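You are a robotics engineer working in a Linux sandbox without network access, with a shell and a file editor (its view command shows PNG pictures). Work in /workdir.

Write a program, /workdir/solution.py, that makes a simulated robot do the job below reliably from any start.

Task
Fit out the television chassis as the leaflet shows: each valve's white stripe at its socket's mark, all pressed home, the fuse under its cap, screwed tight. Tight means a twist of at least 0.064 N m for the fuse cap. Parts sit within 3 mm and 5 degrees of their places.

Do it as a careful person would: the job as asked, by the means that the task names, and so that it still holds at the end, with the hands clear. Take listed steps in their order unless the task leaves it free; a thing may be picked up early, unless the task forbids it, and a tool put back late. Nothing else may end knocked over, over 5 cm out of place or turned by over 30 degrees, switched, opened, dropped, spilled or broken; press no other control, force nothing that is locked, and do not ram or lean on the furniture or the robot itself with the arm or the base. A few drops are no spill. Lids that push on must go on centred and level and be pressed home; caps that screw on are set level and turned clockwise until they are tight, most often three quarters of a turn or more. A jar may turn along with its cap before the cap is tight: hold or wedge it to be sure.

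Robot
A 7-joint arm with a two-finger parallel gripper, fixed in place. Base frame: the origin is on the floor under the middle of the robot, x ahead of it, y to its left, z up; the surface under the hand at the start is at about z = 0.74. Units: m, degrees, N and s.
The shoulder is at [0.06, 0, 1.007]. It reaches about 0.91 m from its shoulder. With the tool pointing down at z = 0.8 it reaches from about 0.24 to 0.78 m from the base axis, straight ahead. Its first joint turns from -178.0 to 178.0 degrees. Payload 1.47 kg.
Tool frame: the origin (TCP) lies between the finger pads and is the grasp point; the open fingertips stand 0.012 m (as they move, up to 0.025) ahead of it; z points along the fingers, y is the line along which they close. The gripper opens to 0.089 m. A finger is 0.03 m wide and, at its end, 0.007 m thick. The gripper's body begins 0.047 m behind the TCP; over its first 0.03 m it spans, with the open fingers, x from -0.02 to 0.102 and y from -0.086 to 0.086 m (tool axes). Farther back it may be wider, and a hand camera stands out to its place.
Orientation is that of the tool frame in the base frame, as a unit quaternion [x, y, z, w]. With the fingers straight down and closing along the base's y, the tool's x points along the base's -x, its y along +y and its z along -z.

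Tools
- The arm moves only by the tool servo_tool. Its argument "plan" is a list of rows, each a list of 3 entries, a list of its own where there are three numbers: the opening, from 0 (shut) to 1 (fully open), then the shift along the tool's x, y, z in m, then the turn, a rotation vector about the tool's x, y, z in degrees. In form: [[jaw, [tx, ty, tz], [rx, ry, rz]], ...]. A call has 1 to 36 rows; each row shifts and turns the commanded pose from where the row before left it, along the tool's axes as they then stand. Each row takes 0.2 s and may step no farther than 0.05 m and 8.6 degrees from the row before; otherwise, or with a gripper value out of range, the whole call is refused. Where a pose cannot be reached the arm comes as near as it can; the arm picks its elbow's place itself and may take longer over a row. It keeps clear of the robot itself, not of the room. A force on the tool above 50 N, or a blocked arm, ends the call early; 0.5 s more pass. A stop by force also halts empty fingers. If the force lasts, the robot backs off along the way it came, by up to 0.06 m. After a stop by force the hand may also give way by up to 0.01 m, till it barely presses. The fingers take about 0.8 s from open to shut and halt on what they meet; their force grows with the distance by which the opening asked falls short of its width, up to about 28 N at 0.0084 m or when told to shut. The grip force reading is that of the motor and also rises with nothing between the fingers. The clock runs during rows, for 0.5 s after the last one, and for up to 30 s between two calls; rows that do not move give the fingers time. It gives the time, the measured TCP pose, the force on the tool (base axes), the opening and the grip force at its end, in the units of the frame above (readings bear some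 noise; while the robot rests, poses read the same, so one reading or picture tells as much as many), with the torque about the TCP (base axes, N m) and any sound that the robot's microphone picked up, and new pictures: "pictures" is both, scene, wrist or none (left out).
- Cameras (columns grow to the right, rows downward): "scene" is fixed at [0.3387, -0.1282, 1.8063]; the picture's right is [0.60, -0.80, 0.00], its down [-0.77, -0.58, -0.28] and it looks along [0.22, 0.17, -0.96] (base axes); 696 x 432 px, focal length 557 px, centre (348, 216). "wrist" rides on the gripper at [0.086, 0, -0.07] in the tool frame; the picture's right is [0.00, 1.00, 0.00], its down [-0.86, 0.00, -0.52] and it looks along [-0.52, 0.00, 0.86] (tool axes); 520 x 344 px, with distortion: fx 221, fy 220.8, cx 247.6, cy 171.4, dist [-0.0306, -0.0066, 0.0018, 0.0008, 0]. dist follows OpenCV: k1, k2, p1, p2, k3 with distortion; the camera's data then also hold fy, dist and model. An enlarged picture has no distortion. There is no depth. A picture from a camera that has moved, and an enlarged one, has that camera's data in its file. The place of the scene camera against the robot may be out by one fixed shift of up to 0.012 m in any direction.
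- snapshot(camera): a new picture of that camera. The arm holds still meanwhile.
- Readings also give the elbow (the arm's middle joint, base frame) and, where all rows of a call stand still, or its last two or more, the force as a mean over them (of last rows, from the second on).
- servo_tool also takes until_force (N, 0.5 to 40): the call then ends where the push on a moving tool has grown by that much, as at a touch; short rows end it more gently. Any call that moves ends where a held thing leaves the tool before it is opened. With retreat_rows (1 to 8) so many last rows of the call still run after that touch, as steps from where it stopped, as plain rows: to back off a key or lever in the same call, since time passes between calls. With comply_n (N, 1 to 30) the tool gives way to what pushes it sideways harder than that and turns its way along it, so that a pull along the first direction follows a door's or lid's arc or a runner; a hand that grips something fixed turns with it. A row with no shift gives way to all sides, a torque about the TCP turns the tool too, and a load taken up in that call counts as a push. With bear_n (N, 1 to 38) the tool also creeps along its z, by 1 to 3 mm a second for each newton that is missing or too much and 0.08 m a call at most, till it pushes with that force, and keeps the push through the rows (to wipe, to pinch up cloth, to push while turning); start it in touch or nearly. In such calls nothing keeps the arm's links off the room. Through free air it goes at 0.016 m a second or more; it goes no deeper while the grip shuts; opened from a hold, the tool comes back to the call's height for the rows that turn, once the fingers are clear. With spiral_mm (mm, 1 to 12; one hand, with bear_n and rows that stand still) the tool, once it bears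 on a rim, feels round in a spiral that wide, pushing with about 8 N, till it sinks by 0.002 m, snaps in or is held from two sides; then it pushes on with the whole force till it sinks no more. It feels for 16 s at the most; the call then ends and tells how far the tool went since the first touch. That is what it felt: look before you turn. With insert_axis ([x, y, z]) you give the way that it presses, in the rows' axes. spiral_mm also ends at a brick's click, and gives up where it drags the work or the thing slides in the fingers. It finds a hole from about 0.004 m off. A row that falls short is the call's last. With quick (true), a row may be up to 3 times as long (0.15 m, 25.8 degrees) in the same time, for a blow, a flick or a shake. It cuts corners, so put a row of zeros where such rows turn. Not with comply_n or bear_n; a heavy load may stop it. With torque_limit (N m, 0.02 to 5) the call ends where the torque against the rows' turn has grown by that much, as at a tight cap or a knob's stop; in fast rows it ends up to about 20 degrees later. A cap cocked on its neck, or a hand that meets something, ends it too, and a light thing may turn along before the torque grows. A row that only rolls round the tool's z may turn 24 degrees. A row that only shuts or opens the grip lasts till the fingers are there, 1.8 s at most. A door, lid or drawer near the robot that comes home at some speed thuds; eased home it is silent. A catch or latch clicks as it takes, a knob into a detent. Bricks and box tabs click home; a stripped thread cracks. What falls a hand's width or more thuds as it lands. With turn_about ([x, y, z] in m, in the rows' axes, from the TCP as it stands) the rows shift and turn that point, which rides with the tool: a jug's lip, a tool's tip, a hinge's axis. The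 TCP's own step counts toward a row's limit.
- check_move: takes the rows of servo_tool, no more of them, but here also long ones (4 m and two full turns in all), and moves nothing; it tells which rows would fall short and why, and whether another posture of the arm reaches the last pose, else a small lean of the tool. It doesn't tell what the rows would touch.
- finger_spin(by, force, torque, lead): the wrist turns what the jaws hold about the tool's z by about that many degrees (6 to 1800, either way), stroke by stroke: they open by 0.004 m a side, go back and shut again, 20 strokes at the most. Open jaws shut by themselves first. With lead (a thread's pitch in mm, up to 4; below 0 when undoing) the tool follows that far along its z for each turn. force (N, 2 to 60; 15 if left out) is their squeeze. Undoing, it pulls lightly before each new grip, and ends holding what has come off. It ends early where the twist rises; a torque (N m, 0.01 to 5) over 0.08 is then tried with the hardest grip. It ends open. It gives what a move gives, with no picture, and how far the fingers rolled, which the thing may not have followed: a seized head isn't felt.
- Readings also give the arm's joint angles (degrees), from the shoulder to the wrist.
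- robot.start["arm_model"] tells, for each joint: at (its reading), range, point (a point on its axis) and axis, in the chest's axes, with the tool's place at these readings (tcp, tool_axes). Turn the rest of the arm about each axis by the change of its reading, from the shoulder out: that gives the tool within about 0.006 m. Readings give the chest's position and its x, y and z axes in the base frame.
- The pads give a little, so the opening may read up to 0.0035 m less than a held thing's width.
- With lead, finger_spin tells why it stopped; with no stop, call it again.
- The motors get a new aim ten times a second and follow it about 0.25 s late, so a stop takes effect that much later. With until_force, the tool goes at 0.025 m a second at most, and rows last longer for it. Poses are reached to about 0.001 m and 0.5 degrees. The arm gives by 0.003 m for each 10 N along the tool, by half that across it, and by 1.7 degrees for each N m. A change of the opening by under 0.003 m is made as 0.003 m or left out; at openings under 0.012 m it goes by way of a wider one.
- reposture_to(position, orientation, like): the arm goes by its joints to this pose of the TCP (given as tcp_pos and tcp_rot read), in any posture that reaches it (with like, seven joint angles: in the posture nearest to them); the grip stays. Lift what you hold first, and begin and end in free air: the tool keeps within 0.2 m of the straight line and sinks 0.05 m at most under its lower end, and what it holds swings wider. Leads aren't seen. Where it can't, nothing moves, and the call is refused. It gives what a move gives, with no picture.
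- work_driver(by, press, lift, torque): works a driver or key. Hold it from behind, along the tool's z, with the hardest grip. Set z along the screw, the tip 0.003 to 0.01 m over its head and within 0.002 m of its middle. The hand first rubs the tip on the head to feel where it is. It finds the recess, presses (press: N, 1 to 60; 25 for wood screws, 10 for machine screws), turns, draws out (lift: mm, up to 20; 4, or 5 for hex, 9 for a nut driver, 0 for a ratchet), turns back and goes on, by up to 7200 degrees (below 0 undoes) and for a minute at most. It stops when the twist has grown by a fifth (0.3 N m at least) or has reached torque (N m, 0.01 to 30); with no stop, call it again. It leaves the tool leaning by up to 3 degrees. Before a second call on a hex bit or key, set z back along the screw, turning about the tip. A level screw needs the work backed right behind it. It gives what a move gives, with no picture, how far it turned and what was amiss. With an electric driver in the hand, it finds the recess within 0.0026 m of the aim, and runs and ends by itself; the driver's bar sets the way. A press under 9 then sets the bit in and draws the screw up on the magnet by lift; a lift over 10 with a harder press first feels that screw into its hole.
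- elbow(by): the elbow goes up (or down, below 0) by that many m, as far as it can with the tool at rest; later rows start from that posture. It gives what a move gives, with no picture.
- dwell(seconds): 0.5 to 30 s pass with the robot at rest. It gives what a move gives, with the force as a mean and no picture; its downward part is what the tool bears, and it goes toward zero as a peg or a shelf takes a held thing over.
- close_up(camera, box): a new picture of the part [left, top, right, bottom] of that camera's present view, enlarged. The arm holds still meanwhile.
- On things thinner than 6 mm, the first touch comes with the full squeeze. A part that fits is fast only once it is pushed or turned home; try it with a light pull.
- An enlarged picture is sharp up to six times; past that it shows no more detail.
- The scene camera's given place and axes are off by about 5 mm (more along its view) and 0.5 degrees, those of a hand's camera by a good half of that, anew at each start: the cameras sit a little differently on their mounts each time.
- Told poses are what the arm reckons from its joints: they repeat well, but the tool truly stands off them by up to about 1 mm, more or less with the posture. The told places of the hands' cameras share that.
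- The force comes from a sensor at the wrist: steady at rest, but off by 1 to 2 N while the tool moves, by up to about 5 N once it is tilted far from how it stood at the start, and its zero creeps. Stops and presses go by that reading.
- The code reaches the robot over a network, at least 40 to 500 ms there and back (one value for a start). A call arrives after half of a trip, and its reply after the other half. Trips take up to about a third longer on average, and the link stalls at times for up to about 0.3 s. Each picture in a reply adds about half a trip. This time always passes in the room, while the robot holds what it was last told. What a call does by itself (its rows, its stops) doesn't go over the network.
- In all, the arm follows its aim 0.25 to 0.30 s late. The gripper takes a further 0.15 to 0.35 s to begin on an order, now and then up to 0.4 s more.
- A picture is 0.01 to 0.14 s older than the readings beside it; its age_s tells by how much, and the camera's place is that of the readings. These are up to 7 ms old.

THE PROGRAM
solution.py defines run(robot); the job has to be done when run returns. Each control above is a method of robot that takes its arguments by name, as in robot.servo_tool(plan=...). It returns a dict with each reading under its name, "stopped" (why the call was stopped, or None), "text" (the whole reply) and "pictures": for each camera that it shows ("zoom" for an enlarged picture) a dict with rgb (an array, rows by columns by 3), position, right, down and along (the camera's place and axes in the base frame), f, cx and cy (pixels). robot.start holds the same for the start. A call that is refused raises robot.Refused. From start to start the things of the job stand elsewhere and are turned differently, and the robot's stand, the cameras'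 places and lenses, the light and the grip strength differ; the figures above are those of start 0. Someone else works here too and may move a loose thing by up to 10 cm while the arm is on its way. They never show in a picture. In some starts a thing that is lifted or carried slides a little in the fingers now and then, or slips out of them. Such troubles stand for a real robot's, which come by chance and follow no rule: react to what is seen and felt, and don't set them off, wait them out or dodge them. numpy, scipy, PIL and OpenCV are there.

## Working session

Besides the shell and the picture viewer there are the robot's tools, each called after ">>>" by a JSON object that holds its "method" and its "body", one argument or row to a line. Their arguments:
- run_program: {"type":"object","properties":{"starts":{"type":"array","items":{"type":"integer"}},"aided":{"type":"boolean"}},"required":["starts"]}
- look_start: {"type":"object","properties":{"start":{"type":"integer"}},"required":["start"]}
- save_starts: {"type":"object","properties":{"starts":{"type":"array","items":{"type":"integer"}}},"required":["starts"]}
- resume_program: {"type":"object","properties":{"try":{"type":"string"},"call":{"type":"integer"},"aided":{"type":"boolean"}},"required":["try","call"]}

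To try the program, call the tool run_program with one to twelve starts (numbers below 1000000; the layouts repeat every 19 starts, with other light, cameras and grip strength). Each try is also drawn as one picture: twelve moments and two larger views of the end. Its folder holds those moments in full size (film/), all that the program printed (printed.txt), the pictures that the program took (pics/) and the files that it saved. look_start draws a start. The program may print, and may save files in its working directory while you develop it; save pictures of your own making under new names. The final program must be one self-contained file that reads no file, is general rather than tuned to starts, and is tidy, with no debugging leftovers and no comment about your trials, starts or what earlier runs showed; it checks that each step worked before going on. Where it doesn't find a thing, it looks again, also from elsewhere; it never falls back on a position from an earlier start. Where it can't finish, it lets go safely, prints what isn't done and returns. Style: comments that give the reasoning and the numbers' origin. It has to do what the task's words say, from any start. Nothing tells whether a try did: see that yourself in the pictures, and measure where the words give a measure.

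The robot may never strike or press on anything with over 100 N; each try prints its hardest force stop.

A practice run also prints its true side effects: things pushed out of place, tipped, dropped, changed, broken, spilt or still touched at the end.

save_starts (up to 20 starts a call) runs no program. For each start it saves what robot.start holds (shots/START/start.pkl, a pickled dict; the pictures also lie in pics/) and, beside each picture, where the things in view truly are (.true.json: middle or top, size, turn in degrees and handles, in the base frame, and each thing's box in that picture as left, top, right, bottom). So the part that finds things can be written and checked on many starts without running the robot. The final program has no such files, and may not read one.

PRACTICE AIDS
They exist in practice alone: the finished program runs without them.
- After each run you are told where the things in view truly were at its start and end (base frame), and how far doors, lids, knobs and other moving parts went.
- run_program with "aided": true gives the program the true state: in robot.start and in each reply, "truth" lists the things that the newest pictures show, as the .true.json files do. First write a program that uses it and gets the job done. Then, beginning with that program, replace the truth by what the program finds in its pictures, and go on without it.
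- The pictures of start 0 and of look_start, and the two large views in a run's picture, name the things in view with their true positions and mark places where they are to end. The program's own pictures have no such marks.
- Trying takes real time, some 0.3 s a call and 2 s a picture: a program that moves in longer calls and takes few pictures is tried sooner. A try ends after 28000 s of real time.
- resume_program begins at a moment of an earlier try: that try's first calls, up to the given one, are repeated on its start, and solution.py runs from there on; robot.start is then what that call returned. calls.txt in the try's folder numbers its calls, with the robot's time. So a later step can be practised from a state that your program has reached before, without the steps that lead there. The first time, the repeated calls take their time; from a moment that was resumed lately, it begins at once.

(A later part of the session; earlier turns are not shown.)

```bash
cd /workdir; cat src/40_bench.py
```

```text
# ---------------------------------------------------------------------------------------------
# The model of the bench, and how its things are found in pictures
# ---------------------------------------------------------------------------------------------

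SIZE_CLASSES = (FAT, TALL, SHORT, CAN), (SELECTOR, KNOB, FUSE_CAP), (TOP_CAP,), (FUSE,)


def rest_turns(kind):
    """Orientations that a loose part may have: on either end, lying, or propped up."""
    turns = [np.eye(3), turn(Y, 180)]
    for tilt, step in ((90, 15), (28, 45), (62, 45)):
        turns += [turn(Z, a) @ turn(Y, tilt) for a in range(0, 360, step)]
    if kind is SELECTOR:  # the only part that is not round
        turns += [turn(Z, a) for a in range(20, 180, 20)]
        turns += [turn(Z, a) @ turn(Y, 180) for a in range(20, 180, 20)]
        turns += [turn(Z, a) @ turn(X, 90) for a in range(0, 360, 20)]
    return np.array(turns)


def lowest(kind, R):
    """How far the part reaches below its middle in the orientations R."""
    solids = kind.shape.solids
    up = R[..., 2, None, :]
    lean = np.hypot(up[..., 0], up[..., 1])
    across = np.where(solids.round, solids.half[:, 0] * lean,
                      dot(np.abs(up[..., :2]), solids.half[:, :2]))
    along = dot(up, kind.middle - solids.poses[:, :3, 3]) + np.abs(up[..., 2]) * solids.half[:, 2]
    return (across + along).max(-1)


def overlap(a, b):
    """Whether two parts claim the same room: the core of one lies inside the other."""
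    def inside(one, other):
        core = np.linspace(one.kind.bottom + 4 * MM, one.kind.top - 4 * MM, 9)[:, None] * Z
        return other.solids.distances(apply(one.T, core)).min() < -1.5 * MM
    return norm(a.middle - b.middle) < a.kind.size + b.kind.size and (inside(a, b) or inside(b, a))


class Guesses:
    """Poses that a part of one kind might have, scored by colour alone."""

    def __init__(self, kind, poses, views):
        scores = colour_match(kind.shape, poses, views)
        self.kind, self.poses, self.scores = kind, poses[scores > 0.3], scores[scores > 0.3]
        self.middles = apply(self.poses, kind.middle)[:, 0]

    def promise(self):
        return max(self.scores.max(initial=0) - 0.3, 0) * self.kind.size

    def score_near(self, place, views):
        near = (norm(self.middles - place) < 0.1) & (self.scores > 0)
        self.scores[near] = colour_match(self.kind.shape, self.poses[near], views)

    def take(self, place, count):
        """The best few guesses near a place that are unlike each other; they are struck off."""
        for _ in range(count):
            scores = self.scores * (norm(self.middles - place) < 0.025)
            if scores.max(initial=0) <= 0.3:
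                return
            best = self.poses[scores.argmax()]
            alike = norm(self.middles - self.middles[scores.argmax()]) < 0.3 * self.kind.size + 2 * MM
            self.scores[alike & (np.abs(self.poses[:, :3, 2] @ best[:3, 2]) > 0.85)] = 0
            yield part_at(self.kind, best)


class Bench:
    """Where everything is believed to be."""

    def __init__(self):
        self.optics = Optics()
        self.chassis = self.table = self.mat = self.rack = self.block = self.leaflet = None
        self.parts = []
        self.bare = np.zeros((0, 3))
        self.doubted = []  # places where a part was seen but could not be had

    @property
    def fixtures(self):
        things = self.table, self.mat, self.rack, self.block, self.chassis, self.leaflet
        return [thing for thing in things if thing]

    def solids(self, *without):
        return solids_of(body for body in self.fixtures + self.parts if body not in without)

    def clutter(self, *without):
        """Outlines of the things whose colours could be taken for a part's."""
        return [*self.chassis.solids.outlines()[1:], apply(self.leaflet.T, LEAFLET_CORNERS),
                *solids_of(part for part in self.parts if part not in without).outlines()]

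    def seat_pose(self, kind, number):
        return self.chassis.T @ shift(np.array(SEATS[kind][number]) * MM)

    def seat_under(self, part):
        """The number of the seat in or on which a part stands, or None."""
        for number in range(part.kind.count):
            off = part.T[:3, 3] - self.seat_pose(part.kind, number)[:3, 3]
            if norm(off[:2]) < 6 * MM and -5 * MM < off[2] < part.kind.mouth + 5 * MM:
                return number if angle(part.axis, Z) < 20 else None
        return None

    def floor(self, points, inset=0.0):
        """The height of what a thing would rest on at these points; holes go down to the mat."""
        holes = np.r_[apply(self.rack.T, RACK_HOLES * MM), apply(self.block.T, FUSE_HOLES * MM)]
        low = self.mat.solids.top(points, self.table.T[2, 3], inset)
        high = solids_of([self.rack, self.block, self.chassis]).only([0, 1, 2]).top(points, low, inset)
        return np.where(norm((points[:, None] - holes)[..., :2]).min(1) < 0.012, low, high)

    def move_chassis(self, T):
        """Give the chassis a new pose; what is seated on it goes along."""
        for part in self.parts:
            if part.seat is not None:
                part.T = T @ inverse(self.chassis.T) @ part.T
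        self.chassis.T = T

    def spot_chassis(self, view, heights):
        """The chassis's pose from one picture, or None. Every red spot is tried as the red
        socket at every turn; colours count against the grey between the sockets."""
        hues = view.hues()
        paint = CHASSIS.paint[CHASSIS.paint[:, 5] > 0.9]
        colours = paint[:, 7].astype(int)
        plain = colours == COLOUR_NAMES.index("chassis")
        rows = [[row[0] for row in COLOURS].index(COLOUR_NAMES[number]) for number in colours]
        mean, spread = self.optics.colours[rows].transpose(1, 0, 2)
        red = cv2.blur(hues[..., 0] + hues[..., 1], (3, 3))
        rows, columns = np.nonzero(red > max(np.median(red) + 0.4, red.max() - 0.6))
        pixels = 2 * np.c_[columns, rows][::len(rows) // 150 + 1] + 0.5
        socket = np.array(SEATS[FAT][0]) * MM
        turns = turn(Z, np.arange(0, 360, 2.0))
        best, best_score = None, 0.45
        for height, pixel in itertools.product(heights, pixels):
            poses = pose(turns, view.on_plane(pixel[None], height + socket[2])) @ shift(-socket)
            seen = hues[view.cells(apply(poses, paint[:, :3]))]
            off = (seen - seen[:, plain].mean(1, keepdims=True) - mean) / spread
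            scores = (1 / (1 + dot(off, off) / 12)) @ (paint[:, 6] / paint[:, 6].sum())
            if scores.max() > best_score:
                best, best_score = poses[scores.argmax()], scores.max()
        return best

    def calibrate(self, views):
        """Fit the chassis and the camera's mount together, then take the grey's hue.
        Returns the mean support of the chassis's edges."""
        nothing = solids_of([])
        fit(self.chassis, views, nothing, (8, 6, 6), LEVEL)
        fit(self.chassis, views, nothing, (6, 5) + COARSE + 2 * FINE, LEVEL, with_mount=True)
        plain = CHASSIS.paint[CHASSIS.paint[:, 7] == COLOUR_NAMES.index("chassis"), :3]
        self.optics.grey += median_hue(views, apply(self.chassis.T, plain))
        self.optics.grounds["chassis"] = [self.chassis]
        top = self.chassis.T[2, 3] - CHASSIS_HEIGHT - MAT_HEIGHT
        self.table = Body(TABLE, shift([0.6, 0, top]))
        return edge_support(self.chassis, views, nothing).mean()

    def area(self, step, centre=None, radius=None):
        """A grid of table points: round a place, or all that lie near enough to the chassis."""
        if centre is None:
            centre, half = self.chassis.middle + 0.035 * X, np.array([0.33, 0.62])
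        else:
            half = np.array([radius, radius])
        xy = centre[:2] + grid(*(np.arange(-h, h, step) for h in half))
        return np.c_[xy, np.full(len(xy), self.table.T[2, 3])]

    def find_outline(self, image, points, half):
        """The pose of the rectangle with the highest values of a map just inside its outline
        and the lowest just outside; x points away from the robot."""
        image = image.reshape(len(np.unique(points[:, 0])), -1).astype(np.float32)
        step = norm(points[1] - points[0])
        reach = int(norm(half) / step) + 4
        offsets = grid(*[np.arange(-reach, reach + 1) * step] * 2)
        best, best_score = None, -np.inf
        for yaw in azimuth(self.chassis.T[:3, 0]) + np.arange(-45, 45, 1.5):
            outside = (np.abs(offsets @ turn(Z, yaw)[:2, :2]) - half).max(1)
            kernel = -np.sign(outside) * (np.abs(outside) < 0.01)
            kernel = (kernel / (kernel > 0).sum()).reshape(2 * reach + 1, -1)
            scores = cv2.filter2D(image, -1, kernel, borderType=cv2.BORDER_REPLICATE)
            if scores.max() > best_score:
                best, best_score = pose(turn(Z, yaw), points[scores.argmax()]), scores.max()
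        return best

    def find_fixture(self, shape, views):
        """The mat, rack, block or leaflet, or None."""
        half, slope = shape.solids.half[0, :2], np.eye(4)
        if shape is LEAFLET:  # sought by its lowest strip: what hides the table behind the mat
            points = self.area(4 * MM) + 4 * MM * Z
            image = 1 - mosaic(views, points, ["table"], unseen=1)
            image[apply(inverse(self.mat.T), points)[:, 0] < MAT.solids.half[0, 0] + 0.01] = 0
            half, slope = np.array([0.02, half[1]]), pose(turn(Y, -LEAFLET_SLOPE), -0.02 * X)
        elif shape is MAT:
            points = self.area(4 * MM) + MAT_HEIGHT * Z
            image = mosaic(views, points, ["mat", "wood"])
        else:
            points = self.area(4 * MM) + (MAT_HEIGHT + WOOD_HEIGHT) * Z
            image = mosaic(views, points, ["wood"])
            if shape is BLOCK:
                image[self.rack.solids.distances(points)[0] < 0.02] = 0
        T = self.find_outline(image, points, half)
        # Things that lie against its ends can mislead the map, so its edges decide lengthwise.
        slides = np.arange(-0.21, 0.21, 0.006) if shape is LEAFLET else [0]
        body = max((Body(shape, T @ slope @ shift(slide * Y)) for slide in slides),
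                   key=lambda body: (edge_support(body, views, self.solids(), 4) - 0.3).sum())
        fit(body, views, self.solids(), (8, 6) + COARSE, FLAT)
        return body if edge_support(body, views, self.solids(), 1.5).mean() > 0.35 else None

    def find_fixtures(self, views):
        """Fill in the fixtures that are still missing; True if all are then known."""
        if not self.mat:  # most of the area is bare table, so the median hue is the table's
            self.optics.colours[0, 0, :2] = median_hue(views, self.area(0.02))
        self.mat = self.mat or self.find_fixture(MAT, views)
        self.rack = self.rack or self.find_fixture(RACK, views)
        self.block = self.block or self.rack and self.find_fixture(BLOCK, views)
        self.leaflet = self.leaflet or self.mat and self.find_fixture(LEAFLET, views)
        if len(self.fixtures) < 6:
            return False
        self.optics.grounds.update(mat=[self.mat], wood=[self.rack, self.block])
        for view in views:
            view.shares = None
        return True

    def find_bare_ground(self, views):
        """Places round which, for 4 cm, the views show nothing but level table or mat."""
        places = self.area(0.03)
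        places = places[places[:, 0] > self.chassis.middle[0] - 0.25]  # not by the table's edge
        patches = (places[:, None] + grid(*[np.linspace(-0.04, 0.04, 5)] * 2, [0])).reshape(-1, 3)
        patches[:, 2] = self.mat.solids.top(patches, patches[:, 2])
        bare = mosaic(views, patches, ["table", "mat"]).reshape(len(places), -1).min(1) > 0.4
        heights = patches[:, 2].reshape(len(places), -1)
        places[:, 2] = heights[:, 0]
        self.bare = places[bare & (np.ptp(heights, axis=1) < MM)]

    def guesses(self, kind, views, centre, radius):
        """Poses in which a part could rest, at all places that show one of its colours."""
        places = self.area(np.clip(kind.width / 6, 2 * MM, 5 * MM), centre, radius)
        places = places[sum(view.shows(places + 0.02 * Z, 15) for view in views) >= 2]
        ground = self.mat.solids.top(places, places[:, 2])
        raised = solids_of([self.rack, self.block, self.chassis]).only([0, 1, 2]).top(places, ground)
        places = np.r_[np.c_[places[:, :2], ground], np.c_[places[:, :2], raised][raised > ground]]
        turns = rest_turns(kind)
        drops = np.round(lowest(kind, turns) / (4 * MM)) * 4 * MM
        colours = {COLOUR_NAMES[int(number)] for number in kind.shape.paint[:, 7]}
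        poses = [shift(apply(self.block.T, FUSE_HOLES * MM))[:2 * (kind is FUSE)]]
        for drop in np.unique(drops):
            middles = places + drop * Z
            middles = middles[mosaic(views, middles, colours) > 0.5]
            if len(middles):
                middles = middles[self.solids().distances(middles).min(0) > 2.5 * MM]
                some = turns[drops == drop, None]
                middles = middles + (lowest(kind, some) - drop)[..., None] * Z
                poses.append((pose(some, middles) @ shift(-kind.middle)).reshape(-1, 4, 4))
        poses = np.concatenate(poses)
        if kind in VALVES:  # upright in the rack, a valve has its spigot down a hole
            poses = poses[(poses[:, 2, 2] < 0.99) | (poses[:, 2, 3] < self.rack.T[2, 3] + 5 * MM)]
        if centre is not None:  # a part that was lost on its way in may stand in its seat
            taken = [part.seat for part in self.parts if part.kind is kind]
            for seat in (self.seat_pose(kind, k) for k in range(kind.count) if k not in taken):
                if norm((seat[:3, 3] - centre)[:2]) < radius:
                    poses = np.r_[poses, shift(np.outer([0, 0.7], kind.mouth * Z)) @ seat]
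        return poses

    def rate(self, part, views, others):
        """How well a part explains the pictures, from 0 to 1: edges and colours both count.
        Pictures in which it has no edge to show say nothing."""
        edges = edge_support(part, views, others)
        return np.sqrt(edges.sum() / (len(edges) + 10)
                       * colour_match(part.shape, part.T[None], views)[0])

    def settle_ends(self, part, views, others, spreads, free=None):
        """Fit a part both ways round; return the better fit and by how much it is better."""
        both = [fit(one, views, others, spreads, free) for one in (part.flipped(), part)]
        if part.kind.ring:
            votes = [(edge_support(Body(part.kind.ring, one.T), views, others) - 0.38).sum()
                     for one in both]
        else:
            votes = [100 * self.rate(one, views, others) for one in both]
        return both[int(votes[1] >= votes[0])], abs(votes[1] - votes[0])

    def refine(self, part, views):
        """A guess, fitted to the sharpest pictures of it and rated."""
        near = sorted((view for view in views if view.shows(part.middle, 15)),
                      key=lambda view: norm(view.eye - part.middle) / view.f)[:6]
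        others = self.solids().near(part.middle[None], 0.25)
        if len(near) < 2:
            part.rating = 0
            return part
        free = LEVEL if abs(part.axis[2]) > 0.9999 else None  # what stands, stays upright
        fit(part, near, others, (4, 3, 2, 1.5) if part.kind.size > 0.02 else (2, 2, 1.5, 1), free)
        if self.rate(part, near, others) > 0.3:
            part, _ = self.settle_ends(part, near, others, COARSE[4:], free)
        doubts = sum(norm(place - part.middle) < 0.015 for place in self.doubted)
        part.rating = self.rate(part, near, others) * self.rests(part) * 0.85 ** doubts
        return part

    def rests(self, part):
        """Whether a pose is possible: in a free seat, or else touching something, and neither
        in the table nor in another part. The limits allow for a rough fit."""
        clashes = [other.kind for other in self.parts if overlap(part, other)]
        if self.seat_under(part) is not None:
            return part.kind not in clashes
        bottom = part.middle[2] - lowest(part.kind, part.T[:3, :3])
        raised = solids_of([self.mat, self.rack, self.block, self.chassis])
        floor = raised.top(part.middle + grid(*[(-0.01, 0.01)] * 2, [0]), self.table.T[2, 3])
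        return self.table.T[2, 3] - 4 * MM < bottom < floor.max() + 0.012 and not clashes

    def missing(self, kind):
        return kind.count - sum(part.kind is kind for part in self.parts)

    def might_be_new(self, lead):
        rivals = next(kinds for kinds in SIZE_CLASSES if lead.kind in kinds)
        return any(map(self.missing, rivals)) and not any(overlap(lead, part) for part in self.parts)

    def find_parts(self, views, centre=None, radius=None, hint=None):
        """Search the views for missing parts, everywhere or round a place. Returns leads: the
        fits that were not good enough, best first, which may be worth a closer look.

        Large kinds come first and what is found no longer counts, so that a piece of a large
        part is not taken for a small one. At each place, kinds of like size compete, and so
        does the hint, a part as it was last seen; smaller kinds than its own are left out.
        Any bright edge looks like a fuse from afar, so without a hint it is only a lead.
        """
        def merit(part):
            return (part.rating - 0.35) * part.kind.size ** 0.5

        leads = []
        for kinds in SIZE_CLASSES:
            for view in views:
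                view.ignore(self.clutter())
            pools = [Guesses(kind, self.guesses(kind, views, centre, radius), views)
                     for kind in kinds if self.missing(kind)]
            hints = [hint] if hint and hint.kind in kinds else []
            patience = 12 if centre is None else 2
            while pools and patience:
                lead = max(pools, key=Guesses.promise)
                if not hints and not lead.promise():
                    break
                place = hint.middle if hints else lead.middles[lead.scores.argmax()]
                tried, hints = hints + [part for pool in pools for part in pool.take(place, 3)], []
                part = max((self.refine(part, views) for part in tried), key=merit)
                if part.rating < 0.45 or part.kind is FUSE and not hint:
                    leads.append(part)
                    patience -= 1
                    continue
                self.parts.append(part)
                for view in views:
                    view.ignore(self.clutter())
                pools = [pool for pool in pools if self.missing(pool.kind)]
                for pool in pools:
                    pool.score_near(part.middle, views)
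            if hint and hint.kind in kinds:
                break
        return sorted((part for part in leads if part.rating > 0.2), key=merit, reverse=True)

    def polish(self, part, views):
        """Fit a part finely. Pictures tell heights and small tilts worst, so what nearly stands
        or lies flat is taken to do so, and what nearly touches the ground is put on it."""
        def align(axis, direction):
            part.T = nudge(part.T, 0, rotation_vector(swing(axis, direction)), part.middle)

        kind, others = part.kind, self.solids(part).near(part.middle[None], 0.25)
        fit(part, views, others, FINE)
        if kind is FUSE and part.axis[2] < 0:  # its ends are alike
            part.T = part.flipped().T
        if abs(part.axis[2]) < 1.5 * MM / kind.size:
            align(part.axis, part.axis * [1, 1, 0])
        for axis in part.T[:3, :3].T[2 * (kind is not SELECTOR):]:
            if abs(axis[2]) > np.cos(np.radians(8)):
                align(axis, axis[2] * Z)
        fit(part, views, others, FINE[3:], LEVEL)
        skin = part.solids.skin(4 * MM)
        gap = (skin[:, 2] - self.floor(skin, 3 * MM)).min()
        if abs(gap) < 5 * MM and self.seat_under(part) is None:
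            part.T = shift(-gap * Z) @ part.T
            fit(part, views, others, FINE[1:], FLAT)

    def recognise(self, part, views):
        """Replace a part by what close views show at its place. Returns the part of its kind
        that is there, or None. Loose neighbours that the views show are refitted too."""
        if part in self.parts:
            self.parts.remove(part)
        place, known = part.middle, list(self.parts)
        self.find_parts(views, place, part.kind.size + 0.01, part)
        for other in self.parts:
            if other.seat is None and sum(view.shows(other.middle, 30) for view in views) > 1:
                self.polish(other, views)
        found = [other for other in self.parts if other not in known and other.kind is part.kind]
        return min(found, key=lambda other: norm(other.middle - place), default=None)
```

```bash
cd /workdir; cat src/60_plan.py; cat dev/sabotage.py
```

```text
# ---------------------------------------------------------------------------------------------
# Planning: how to hold a part, where to put it, and from where to look
# ---------------------------------------------------------------------------------------------

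STEEP = 16  # the most by which a grip may lean that presses a part right home
PLAY = 8 * MM  # the least by which the fingers open wider than a part
SHOVE = 35 * MM  # how far a part is pushed to get it clear of its neighbours
LEVEL_COSTS = np.array([0.9, 0.35, 0.1, 0, np.inf])  # tight to airy; level -1 is the last
RISES = (0, 0), (-5, 0), (-10, 0), (-12, 8), (-18, 0), (-24, 14), (-30, 0), (-42, 20)  # joints 2, 4


@functools.cache
def grips(kind, clamp):
    """Tool poses in a part's frame whose pads close in that way, with their costs and the angle
    between tool and axis. A grip costs by how little of the part lies well inside the pads."""
    tip, heights = fingertip(clamp.width), clamp.contacts[:, 2]
    sideways = np.array([2, 3.5, 5, 7.5, 10, 12.5, 15, 20]) * MM  # finer for shallow grips
    pitch, x, z = grid(clamp.pitches, np.r_[-sideways, 0, sideways],
                       np.arange(heights.min() - 0.02, heights.max() + 0.02, clamp.step)).T
    poses = pose(turn(Y, pitch + 180), np.c_[x, 0 * x, z]) @ shift(-tip * Z)
    across, _, along = np.moveaxis(apply(inverse(poses), clamp.contacts), -1, 0)
    depth = np.minimum(16 * MM - np.abs(across), np.minimum(tip - along, along - tip + 0.032))
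    holds = np.clip((depth / MM - 1) / 5.5, 0, 1) / len(np.unique(clamp.contacts[:, 0]))
    held = holds.sum(1) + 1e-9
    lever = np.abs(holds @ heights / held - apply(inverse(clamp.frame), kind.middle)[0, 2])
    costs = 6 / np.minimum(held, 24) + 12 * lever + 20 * np.abs(dot(holds, across)) / held
    poses, costs = clamp.frame @ poses[held > 3], costs[held > 3]
    # The rest of the part must keep clear of the pads, the links and the palm.
    across, aside, along = np.moveaxis(apply(inverse(poses), kind.shape.solids.skin(8 * MM)), -1, 0)
    wider = (np.abs(aside) > clamp.width / 2 + MM) & (np.abs(across) < 17 * MM)
    limits = np.where(wider, tip + MM, np.where(np.abs(across) < 0.02, tip - 0.048, -0.042))
    fits = (along > limits).all(1)
    return poses[fits], costs[fits], angle(poses[fits, :3, 2], -Z).round(1)


def spins(kind, R=np.eye(3)):
    """Turns about a part's axis that leave its shape alike; the first makes its y level.
    For a lying part they roll the tool, which matters more, so their steps are finer."""
    if kind is SELECTOR:
        return pose(turn(Z, np.array([0.0, 180])), np.zeros(3))
    first = azimuth(R[2]) if abs(R[2, 2]) < 0.999 else 0
    return pose(turn(Z, first + np.arange(0, 360, 15 if abs(R[2, 2]) > 0.5 else 5)), np.zeros(3))


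def slant_cost(poses):
    """The tool should point down and close level; it may not point up or roll beyond 46 degrees.
    Tilted past 60, the wrist lies low among the things and the force reads less well."""
    tilt, roll = angle(poses[..., :3, 2], -Z), np.abs(angle(poses[..., :3, 1], Z) - 90)
    cost = (tilt / 85) ** 2 + (np.maximum(tilt - 60, 0) / 25) ** 2 + (roll / 30) ** 2
    return np.where((tilt < 93) & (roll < 46), cost, np.inf)


def way_in(poses):
    """The steepest direction in the plane of the pads: open fingers pass a part along it."""
    return unit(Z - poses[..., 2, 1, None] * poses[..., :3, 1])


class Aim:
    """Poses that a part might be put in, each with its price, on the body ground. seat is the
    number of its seat if that is its home; pitches limit the angle between tool and axis; the
    part may be let go as much as slack above the pose."""

    def __init__(self, ground, targets, prices, pitches=(0, 180), seat=None, slack=0.0):
        self.ground, self.pitches, self.seat, self.slack = ground, pitches, seat, slack
        self.targets = np.reshape(targets, (-1, 4, 4))
        self.prices = prices + np.zeros(len(self.targets))


class Move:
    """A part taken with a grip (the tool's pose in its frame) to one of an aim's targets."""

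    def __init__(self, part, aim):
        self.part, self.aim, self.cost = part, aim, np.inf
        self.keyed = aim.seat is not None and part.kind in VALVES  # else it may arrive spun
        self.grip = self.width = self.target = self.pick_joints = self.place_joints = None


def cheapest(moves):
    return min(moves, key=lambda move: move.cost)


class Planner:
    def __init__(self, bench, kinematics):
        self.bench, self.kinematics = bench, kinematics
        self.spent = []  # tool poses that have led nowhere; those like them cost more

    def room(self, *without):
        """The room round all bodies but these. It ends behind the leaflet and 0.34 m beside
        the mat, where the walls are. Until the bench is known, it is taken as full."""
        bench, shoulder = self.bench, self.kinematics.shoulder
        stand = Shape().rod(120, -300, 70).solids.placed(shift(shoulder))
        outlines = [*stand.outlines()]
        if bench.leaflet and bench.mat and bench.parts:
            outlines += [*bench.solids(bench.table, bench.leaflet, *without).outlines()]
            corners = apply(bench.leaflet.T, LEAFLET_CORNERS)
            outlines += [*np.linspace(corners[[0, 1, 4, 5]], corners[[2, 3, 2, 3]], 60)]
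            floor, back, middle = bench.table.T[2, 3], corners[:, 0].max() + 0.02, bench.mat.middle
        elif bench.chassis:
            middle = bench.chassis.middle
            floor, back = middle[2] + 0.1, middle[0] + 0.27
        else:
            floor, back, middle = 0.92, 0.85, np.zeros(3)
        return Room(outlines, floor, grid((-0.1, back), middle[1] + np.array([-0.63, 0.7]), [0]))

    def posture_costs(self, poses, room, like=None):
        """Postures and their costs for poses from which the arm can also rise by 5 cm."""
        joints, costs = self.kinematics.postures(poses, room, like)
        good = np.isfinite(costs)
        raised, extra = self.kinematics.postures(shift(0.05 * Z) @ poses[good], room, joints[good])
        swing_ = np.abs(raised - joints[good]).max(1)
        costs[good] += np.where(np.isfinite(extra) & (swing_ < 40), (swing_ / 40) ** 2, np.inf)
        return joints, costs

    def margin_costs(self, poses, room, hand):
        """What the nearness of things costs at these poses and on the way in."""
        levels = room.level(hand, poses)
        for back in (0.015, 0.04):
            rolled = (levels >= 0) & (np.abs(poses[:, 2, 1]) > 0.05)
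            before = shift(back * way_in(poses[rolled])) @ poses[rolled]
            levels[rolled] = np.minimum(levels[rolled], room.level(hand, before))
        return LEVEL_COSTS[levels]

    def rate(self, poses, costs, room, hand, limit, first_only=False, like=None):
        """Add to the costs of tool poses those of posture and margins; inf where the sum is
        not under the limit. With first_only, just the cheapest is sure to be worked out."""
        shape = costs.shape
        poses, costs = poses.reshape(-1, 4, 4), costs.ravel()
        left = np.flatnonzero((costs < limit) & self.kinematics.plausible(poses))
        left = left[room.clear(hand, poses[left], Room.TIGHT, strides=(61, 11))]
        joints, totals = np.zeros((len(poses), 7)), np.full(len(poses), np.inf)
        joints[left], extra = self.posture_costs(poses[left], room, like)
        costs = costs[left] + extra
        for spent in self.spent:
            costs += 1.5 * (np.abs((poses[left] - spent) * [1, 1, 1, 8]).max((1, 2)) < 0.2)
        for some in np.array_split(np.argsort(costs), len(costs) // 150 + 1):
            some = some[costs[some] < (min(limit, totals.min()) if first_only else limit)]
            if not len(some):
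                break
            totals[left[some]] = costs[some] + self.margin_costs(poses[left[some]], room, hand)
        return joints.reshape(shape + (7,)), totals.reshape(shape)

    def best_move(self, part, aim, room, limit=np.inf):
        """The cheapest move under the limit for this aim; its cost is inf if there is none."""
        move = Move(part, aim)
        for clamp in part.kind.clamps:
            self.improve(move, clamp, room, limit)
        return move

    def improve(self, move, clamp, room, limit):
        """Try a clamp's grips for a move, in the order of the least that they can cost."""
        part, aim, kind = move.part, move.aim, move.part.kind
        table, costs, pitch = grips(kind, clamp)
        allowed = (aim.pitches[0] <= pitch) & (pitch <= aim.pitches[1])
        table, costs = table[allowed], costs[allowed] + aim.prices.min()
        turned = spins(kind, part.T[:3, :3])[:, None] @ table
        slants = slant_cost(part.T @ turned)
        arriving = turned if move.keyed else spins(kind)[:, None] @ table
        bounds = costs + slants.min(0) + slant_cost(aim.targets[0] @ arriving).min(0)
        order = np.argsort(bounds)[:np.isfinite(bounds).sum()]
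        hand = hand_for(clamp.width, PLAY)
        for some in np.array_split(order, len(order) // 60 + 1):
            limit = min(limit, move.cost)
            if not len(some) or bounds[some[0]] >= limit:
                break
            pick_joints, picks = self.rate(part.T @ turned[:, some], costs[some] + slants[:, some],
                                           room, hand, limit)
            good = np.isfinite(picks.min(0))
            if not good.any():
                continue
            some, pick_joints, picks = some[good], pick_joints[:, good], picks[:, good]
            places = shift(aim.slack * Z) @ aim.targets[:, None, None] @ arriving[:, some]
            so_far = (picks if move.keyed else picks.min(0)) + slant_cost(places)
            so_far += (aim.prices - aim.prices.min())[:, None, None]
            place_joints, totals = self.rate(places, so_far, room, hand, limit, first_only=True)
            if totals.min() < limit:
                k, s, j = np.unravel_index(totals.argmin(), totals.shape)
                spin = s if move.keyed else picks[:, j].argmin()
                move.cost, move.grip, move.width = totals.min(), turned[spin, some[j]], clamp.width
                move.target = aim.targets[k] @ arriving[s, some[j]] @ inverse(move.grip)
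                move.pick_joints, move.place_joints = pick_joints[spin, j], place_joints[k, s, j]

    def open_spots(self, part, count):
        """The best few free places on the bare table or mat, and their prices: they should be
        well away from other things and at an easy reach of about 0.42 m."""
        bench = self.bench
        places = bench.bare[norm(bench.bare - part.middle) > 0.04]
        gaps = bench.solids(bench.table, bench.mat, part).distances(places + 0.015 * Z).min(0)
        prices = (12 * np.maximum(0.11 - gaps, 0) + 4 * np.abs(self.reach(places) - 0.42)
                  + 0.5 * norm(places - part.middle))
        best = np.argsort(prices)[:count]
        best = best[gaps[best] > part.kind.size + 0.01]
        return places[best], prices[best]

    def raised_spots(self, part, ground, spots):
        """Those of a fixture's spots (in its frame, mm) that are free and within the reach of a
        tool that points straight down, and their prices."""
        places = apply(ground.T, np.array(spots) * MM)
        gaps = solids_of(self.bench.parts).distances(places + 0.015 * Z).min(0)
        good = (gaps > part.kind.width / 2 + 0.006) & (self.reach(places) < 0.7)
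        return places[good], self.reach(places[good]) + 8 * np.maximum(0.06 - gaps[good], 0)

    def reach(self, places):
        return norm((places - self.kinematics.shoulder)[..., :2])

    def flat_spots(self, part):
        """For each body that a part may be set down on: the body, its spots and their prices.
        On a ledge, a small part can be held with the tool lower down than on the table."""
        bench = self.bench
        ledges = (bench.rack, RACK_LEDGES), (bench.chassis, CHASSIS_LEDGES)
        return [(bench.table, *self.open_spots(part, 8))] + [
            (ground, *self.raised_spots(part, ground, spots))
            for ground, spots in ledges if part.kind.small]

    def home_aims(self, part, seat):
        """Home, best in a grip from straight above. Small parts may be held far aslant; they
        are then only set in loosely, since the fingers would meet the seat, and pressed later."""
        kind, chassis, home = part.kind, self.bench.chassis, self.bench.seat_pose(part.kind, seat)
        aims = [Aim(chassis, home, 0, (0, 1), seat), Aim(chassis, home, 0.7, (2, STEEP), seat),
                Aim(chassis, home, 1.2, (STEEP, 93), seat, kind.loose)]
        return aims[:1 if kind is FUSE_CAP else 2 + kind.small]  # screwing needs a straight grip

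    def standing_aims(self, part):
        """Upright, from where a grip from above can take it home. Valves stand in the rack."""
        spots = self.flat_spots(part) if part.kind in (CAN, TOP_CAP, FUSE_CAP, KNOB) else []
        if part.kind in VALVES:
            spots = [(self.bench.rack, *self.raised_spots(part, self.bench.rack, RACK_HOLES))]
        price = 4 if part.axis[2] > 0.999 else 1  # what stands already gains little
        return [Aim(ground, shift(places), prices + price, (0, 93), slack=MM)
                for ground, places, prices in spots if len(places)]

    def lying_aims(self, part, slack):
        """Lying at any heading; the selector can do so on its broad or its narrow side."""
        for side in [turn(Y, 90), turn(X, 90)][:1 + (part.kind is SELECTOR)]:
            turns = turn(Z, np.arange(0, 360, 30.0))[:, None] @ side
            lift = lowest(part.kind, side) * Z
            for ground, places, prices in self.flat_spots(part):
                if len(places):
                    yield Aim(ground, pose(turns, places[:4] + lift) @ shift(-part.kind.middle),
                              np.tile(prices[:4], len(turns)), slack=slack)

    def detour(self, part, rest, goal, room, limit):
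        """The first of two moves, which lays the part down so that the second can reach the goal;
        it bears the cost of both. The second is planned backward. Mostly one of the two is the
        hard one, so each in turn chooses where the part is to lie."""
        there = part_at(part.kind, shift(goal.slack * Z) @ goal.targets[goal.prices.argmin()])
        price = goal.prices.min() + 0.5
        onward = self.best_move(there, Aim(None, rest.targets, rest.prices + price, goal.pitches),
                                room, limit - 1)
        if onward.cost == np.inf:
            return onward
        fitted = self.best_move(part, Aim(rest.ground, onward.target, onward.cost, slack=rest.slack),
                                room, limit)
        first = self.best_move(part, rest, room, min(limit, fitted.cost) - onward.cost + 1)
        if first.cost < np.inf:
            first.cost = self.best_move(there, Aim(None, first.target, first.cost + price,
                                                   goal.pitches), room, limit).cost
        return cheapest([fitted, first])

    def next_move(self, part, seat=None, without=()):
        """The best next move for a part on its way to that seat, or, with no seat, to a place
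        where it is handy. A valve goes home only from standing, with its stripe measured."""
        room, kind = self.room(part, *without), part.kind
        standing = self.standing_aims(part)
        ready = seat is not None and (kind not in VALVES or part.keyed)
        best = Move(part, Aim(None, [], 0))
        for aim in (self.home_aims(part, seat) if ready else []) + standing:
            best = cheapest([best, self.best_move(part, aim, room, best.cost)])
        goals = standing + self.home_aims(part, seat or 0)[2:]
        # Only if nothing else will do is a small part let go as much as 12 mm above the ground.
        for slack, bar in [(4 * MM, 4.5), (12 * MM, 100)][:1 + kind.small]:
            if best.cost > bar:
                for rest, goal in itertools.product(self.lying_aims(part, slack), goals):
                    best = cheapest([best, self.detour(part, rest, goal, room, best.cost)])
        return best

    def shove(self, part):
        """For a part that cannot be gripped where it is: the tool pose and posture from which the
        shut fingertips can push it into freer room, and the way they then go; or None."""
        others, skin = self.bench.solids(part), part.solids.skin(5 * MM)
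        walls = others.only(others.outlines()[..., 2].max(1) > skin[:, 2].min() + 3 * MM)
        leans = np.r_[[[0, 0]], grid(np.arange(0, 360, 45), (12, 25, 40))]  # heading and tilt
        heights = np.arange(skin[:, 2].min() + 3 * MM, skin[:, 2].max() - 3 * MM, 3 * MM)
        way, spin, lean, aside, height = grid(
            np.arange(0, 360, 15), np.arange(0, 360, 90), np.arange(len(leans)),
            np.array([-0.5, 0, 0.5]) * part.kind.width, heights[::len(heights) // 5 + 1]).T
        ahead, (side, tilt) = heading(way), leans[lean.astype(int)].T
        costs = (20 * np.abs(self.reach(part.middle + SHOVE * ahead) - 0.45) + (tilt / 45) ** 2
                 + 60 * (height - height.min() + np.abs(aside)))
        run_up = np.zeros(len(way))
        for direction in np.unique(way):
            step = SHOVE * heading(direction)
            swept = np.concatenate([skin + share * step for share in (0.3, 0.6, 1)])
            end = part.middle + step
            back = sum(norm(place - end) < 0.8 * SHOVE for place in self.bench.doubted)
            costs[way == direction] += (np.inf if walls.distances(swept).min() < -MM else
                                        40 * max(0.06 - walls.distances(end).min(), 0) + 5 * back)
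            run_up[way == direction] = ((part.middle - skin) @ unit(step)).max() + 0.022
        R = turn(heading(side), tilt) @ turn(Z, way + spin) @ turn(X, 180)
        tips = part.middle - run_up[:, None] * ahead + aside[:, None] * cross(Z, ahead)
        tips[:, 2] = height
        starts, hand = pose(R, tips) @ shift(-fingertip(0) * Z), hand_for(0)
        joints, costs = self.rate(starts, costs, self.room(), hand, np.inf)
        room = self.room(part)
        for k in np.argsort(costs)[:np.isfinite(costs).sum()]:
            stroke = (SHOVE + 0.012) * ahead[k]
            path = shift(np.linspace(0, 1, 12)[:, None] * stroke) @ starts[k]
            if (room.clear(hand, path, Room.TIGHT).all()
                    and np.abs(self.kinematics.postures(path, room, joints[k])[0] - joints[k]).max() < 25):
                return starts[k], joints[k], stroke
        return None

    def viewpoint(self, place, wish, radius, distances, camera, joints, part=None, facing=None):
        """A tool pose and posture from which the camera sees a place, or None.

        wish is the direction toward the camera, facing the heading of the tool's x if that
        matters. What lies within radius of the place should show above the fingers: between
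        -7 and 40 degrees off the tool's axis. Directions cost by how much of the part is hidden.
        """
        tilts, turns = grid(np.arange(0, 71, 10), np.arange(0, 360, 15)).T
        directions = np.r_[[wish], turn(Z, turns) @ turn(Y, tilts) @ Z]
        directions = np.unique(directions[angle(directions, wish) < 36].round(6), axis=0)
        costs = (angle(directions, wish) / 16) ** 2
        if part:
            skin, others = part.solids.skin(0.01), self.bench.solids(part)
            for k, direction in enumerate(directions):
                front = skin[(skin - part.middle) @ direction > -0.2 * part.kind.size]
                costs[k] += 6 * others.hide(front, place + distances[0] * direction).mean()
        half = min(np.degrees(np.arctan(radius / distances[0])), 23.5)
        k, distance, ray, roll = grid(np.arange(len(directions)), distances,
                                      np.linspace(half - 7, 40 - half, 3), np.arange(0, 360, 15)).T
        k = k.astype(int)
        R = swing(Z, directions)[k] @ turn(Z, roll) @ turn(X, 180) @ turn(Y, ray)
        poses = pose(R, place + distance[:, None] * directions[k]) @ shift(-camera[:3, 3])
        costs = costs[k] + 10 * (distance - distances[0]) + (angle(R[:, :, 2], -Z) / 70) ** 2
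        if facing is not None:
            costs += (wrap(roll - facing) / 40) ** 2
        room, hand, best, least = self.room(), hand_for(FULL_OPENING), None, np.inf
        order = np.argsort(costs)
        for some in np.array_split(order, len(order) // 700 + 1):
            if costs[some[0]] > least - 0.3:
                break
            some = some[self.kinematics.plausible(poses[some])]
            postures, extra = self.kinematics.postures(poses[some], room, joints)
            totals = costs[some] + extra
            good = np.flatnonzero(totals < least)
            good = good[room.clear(hand, poses[some[good]], Room.AIRY)]
            if len(good):
                k = good[totals[good].argmin()]
                best, least = (poses[some[k]], postures[k]), totals[k]
        return best

    def way_out(self, tool, joints, room, hand):
        """The nearest pose on the way up from this one that is well clear, or else the
        clearest that the arm reaches, and its posture."""
        poses = shift(np.arange(0, 0.2, 0.005)[:, None] * way_in(tool)) @ tool
        postures, costs = self.kinematics.postures(poses, room, joints)
        steps = np.abs(np.diff(postures, axis=0, prepend=postures[:1])).max(1)
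        reached = np.logical_and.accumulate(np.isfinite(costs) & (steps < 10)).sum()
        if not reached:
            return tool, joints
        levels = room.level(hand, poses[:reached])
        k = min(levels.argmax() + 1, reached - 1) if levels.max() >= 0 else reached - 1
        return poses[k], postures[k]

    def route(self, start, end, room, hand):
        """Postures to go through, straight in the joints, from start to end; None if there is
        no way. Where the straight way is blocked, the arm rises at one end or both."""
        def leg(a, b, level):
            poses, core = self.kinematics.forward(np.linspace(a, b, int(np.abs(b - a).max()) + 3))
            if level >= 0 and not (room.clear(hand, poses, level).all()
                                   and room.above(core, Room.ARM).min() > -0.02):
                return None
            # reposture_to takes another way if the tool would stray 0.2 m or sink 0.05 m.
            tips = poses[:, :3, 3]
            if (norm(tips - np.linspace(tips[0], tips[-1], len(tips))).max() > 0.12
                    or tips[:, 2].min() < tips[[0, -1], 2].min() - 0.03):
                return leg(a, (a + b) / 2, -1) + leg((a + b) / 2, b, -1)
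            return [b] if np.abs(b - a).max() > 0 else []

        def raised(joints):
            tool, core = self.kinematics.forward(joints[None])
            level = room.level(hand, tool)[0] if room.above(core, Room.ARM).min() > -0.02 else -1
            for second, fourth in RISES:
                high = joints + [0, second, 0, fourth, 0, 0, 0]
                within = np.clip(high, self.kinematics.low, self.kinematics.high) == high
                if within[high != joints].all() and leg(joints, high, level) is not None:
                    yield -second, high

        pairs = sorted(itertools.product(raised(start), raised(end)),
                       key=lambda pair: pair[0][0] + pair[1][0])
        for level in (Room.AIRY, Room.ROOMY):
            for (_, a), (_, b) in pairs:
                middle = leg(a, b, level)
                if middle is not None:
                    return leg(start, a, -1) + middle + leg(b, end, -1) or [end]
        return None


# ---- development only: drop parts on purpose
_rng = np.random.default_rng(); _LEFT = [KINDS[k] for k in _rng.permutation(len(KINDS))[:4]] + [FUSE]
_plain_hop = Arm.hop
def _drop_hop(s, joints, target=None, splits=3):
    if s.load and s.load.part.kind in _LEFT and target is not None and _rng.random() < 0.7:
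        kind = s.load.part.kind
        while kind in _LEFT: _LEFT.remove(kind)
        _plain_hop(s, s.joints + _rng.choice([0.05, _rng.random(), 1]) * (joints - s.joints))
        s.robot.servo_tool(plan=[[min(1, (s.load.width + 0.012) / FULL_OPENING), [0, 0, 0], [0, 0, 0]]])
        _log('SABOTAGE', _d(s.held)); s.grip(0); s.rest()
    return _plain_hop(s, joints, target, splits)
Arm.hop = _drop_hop
```

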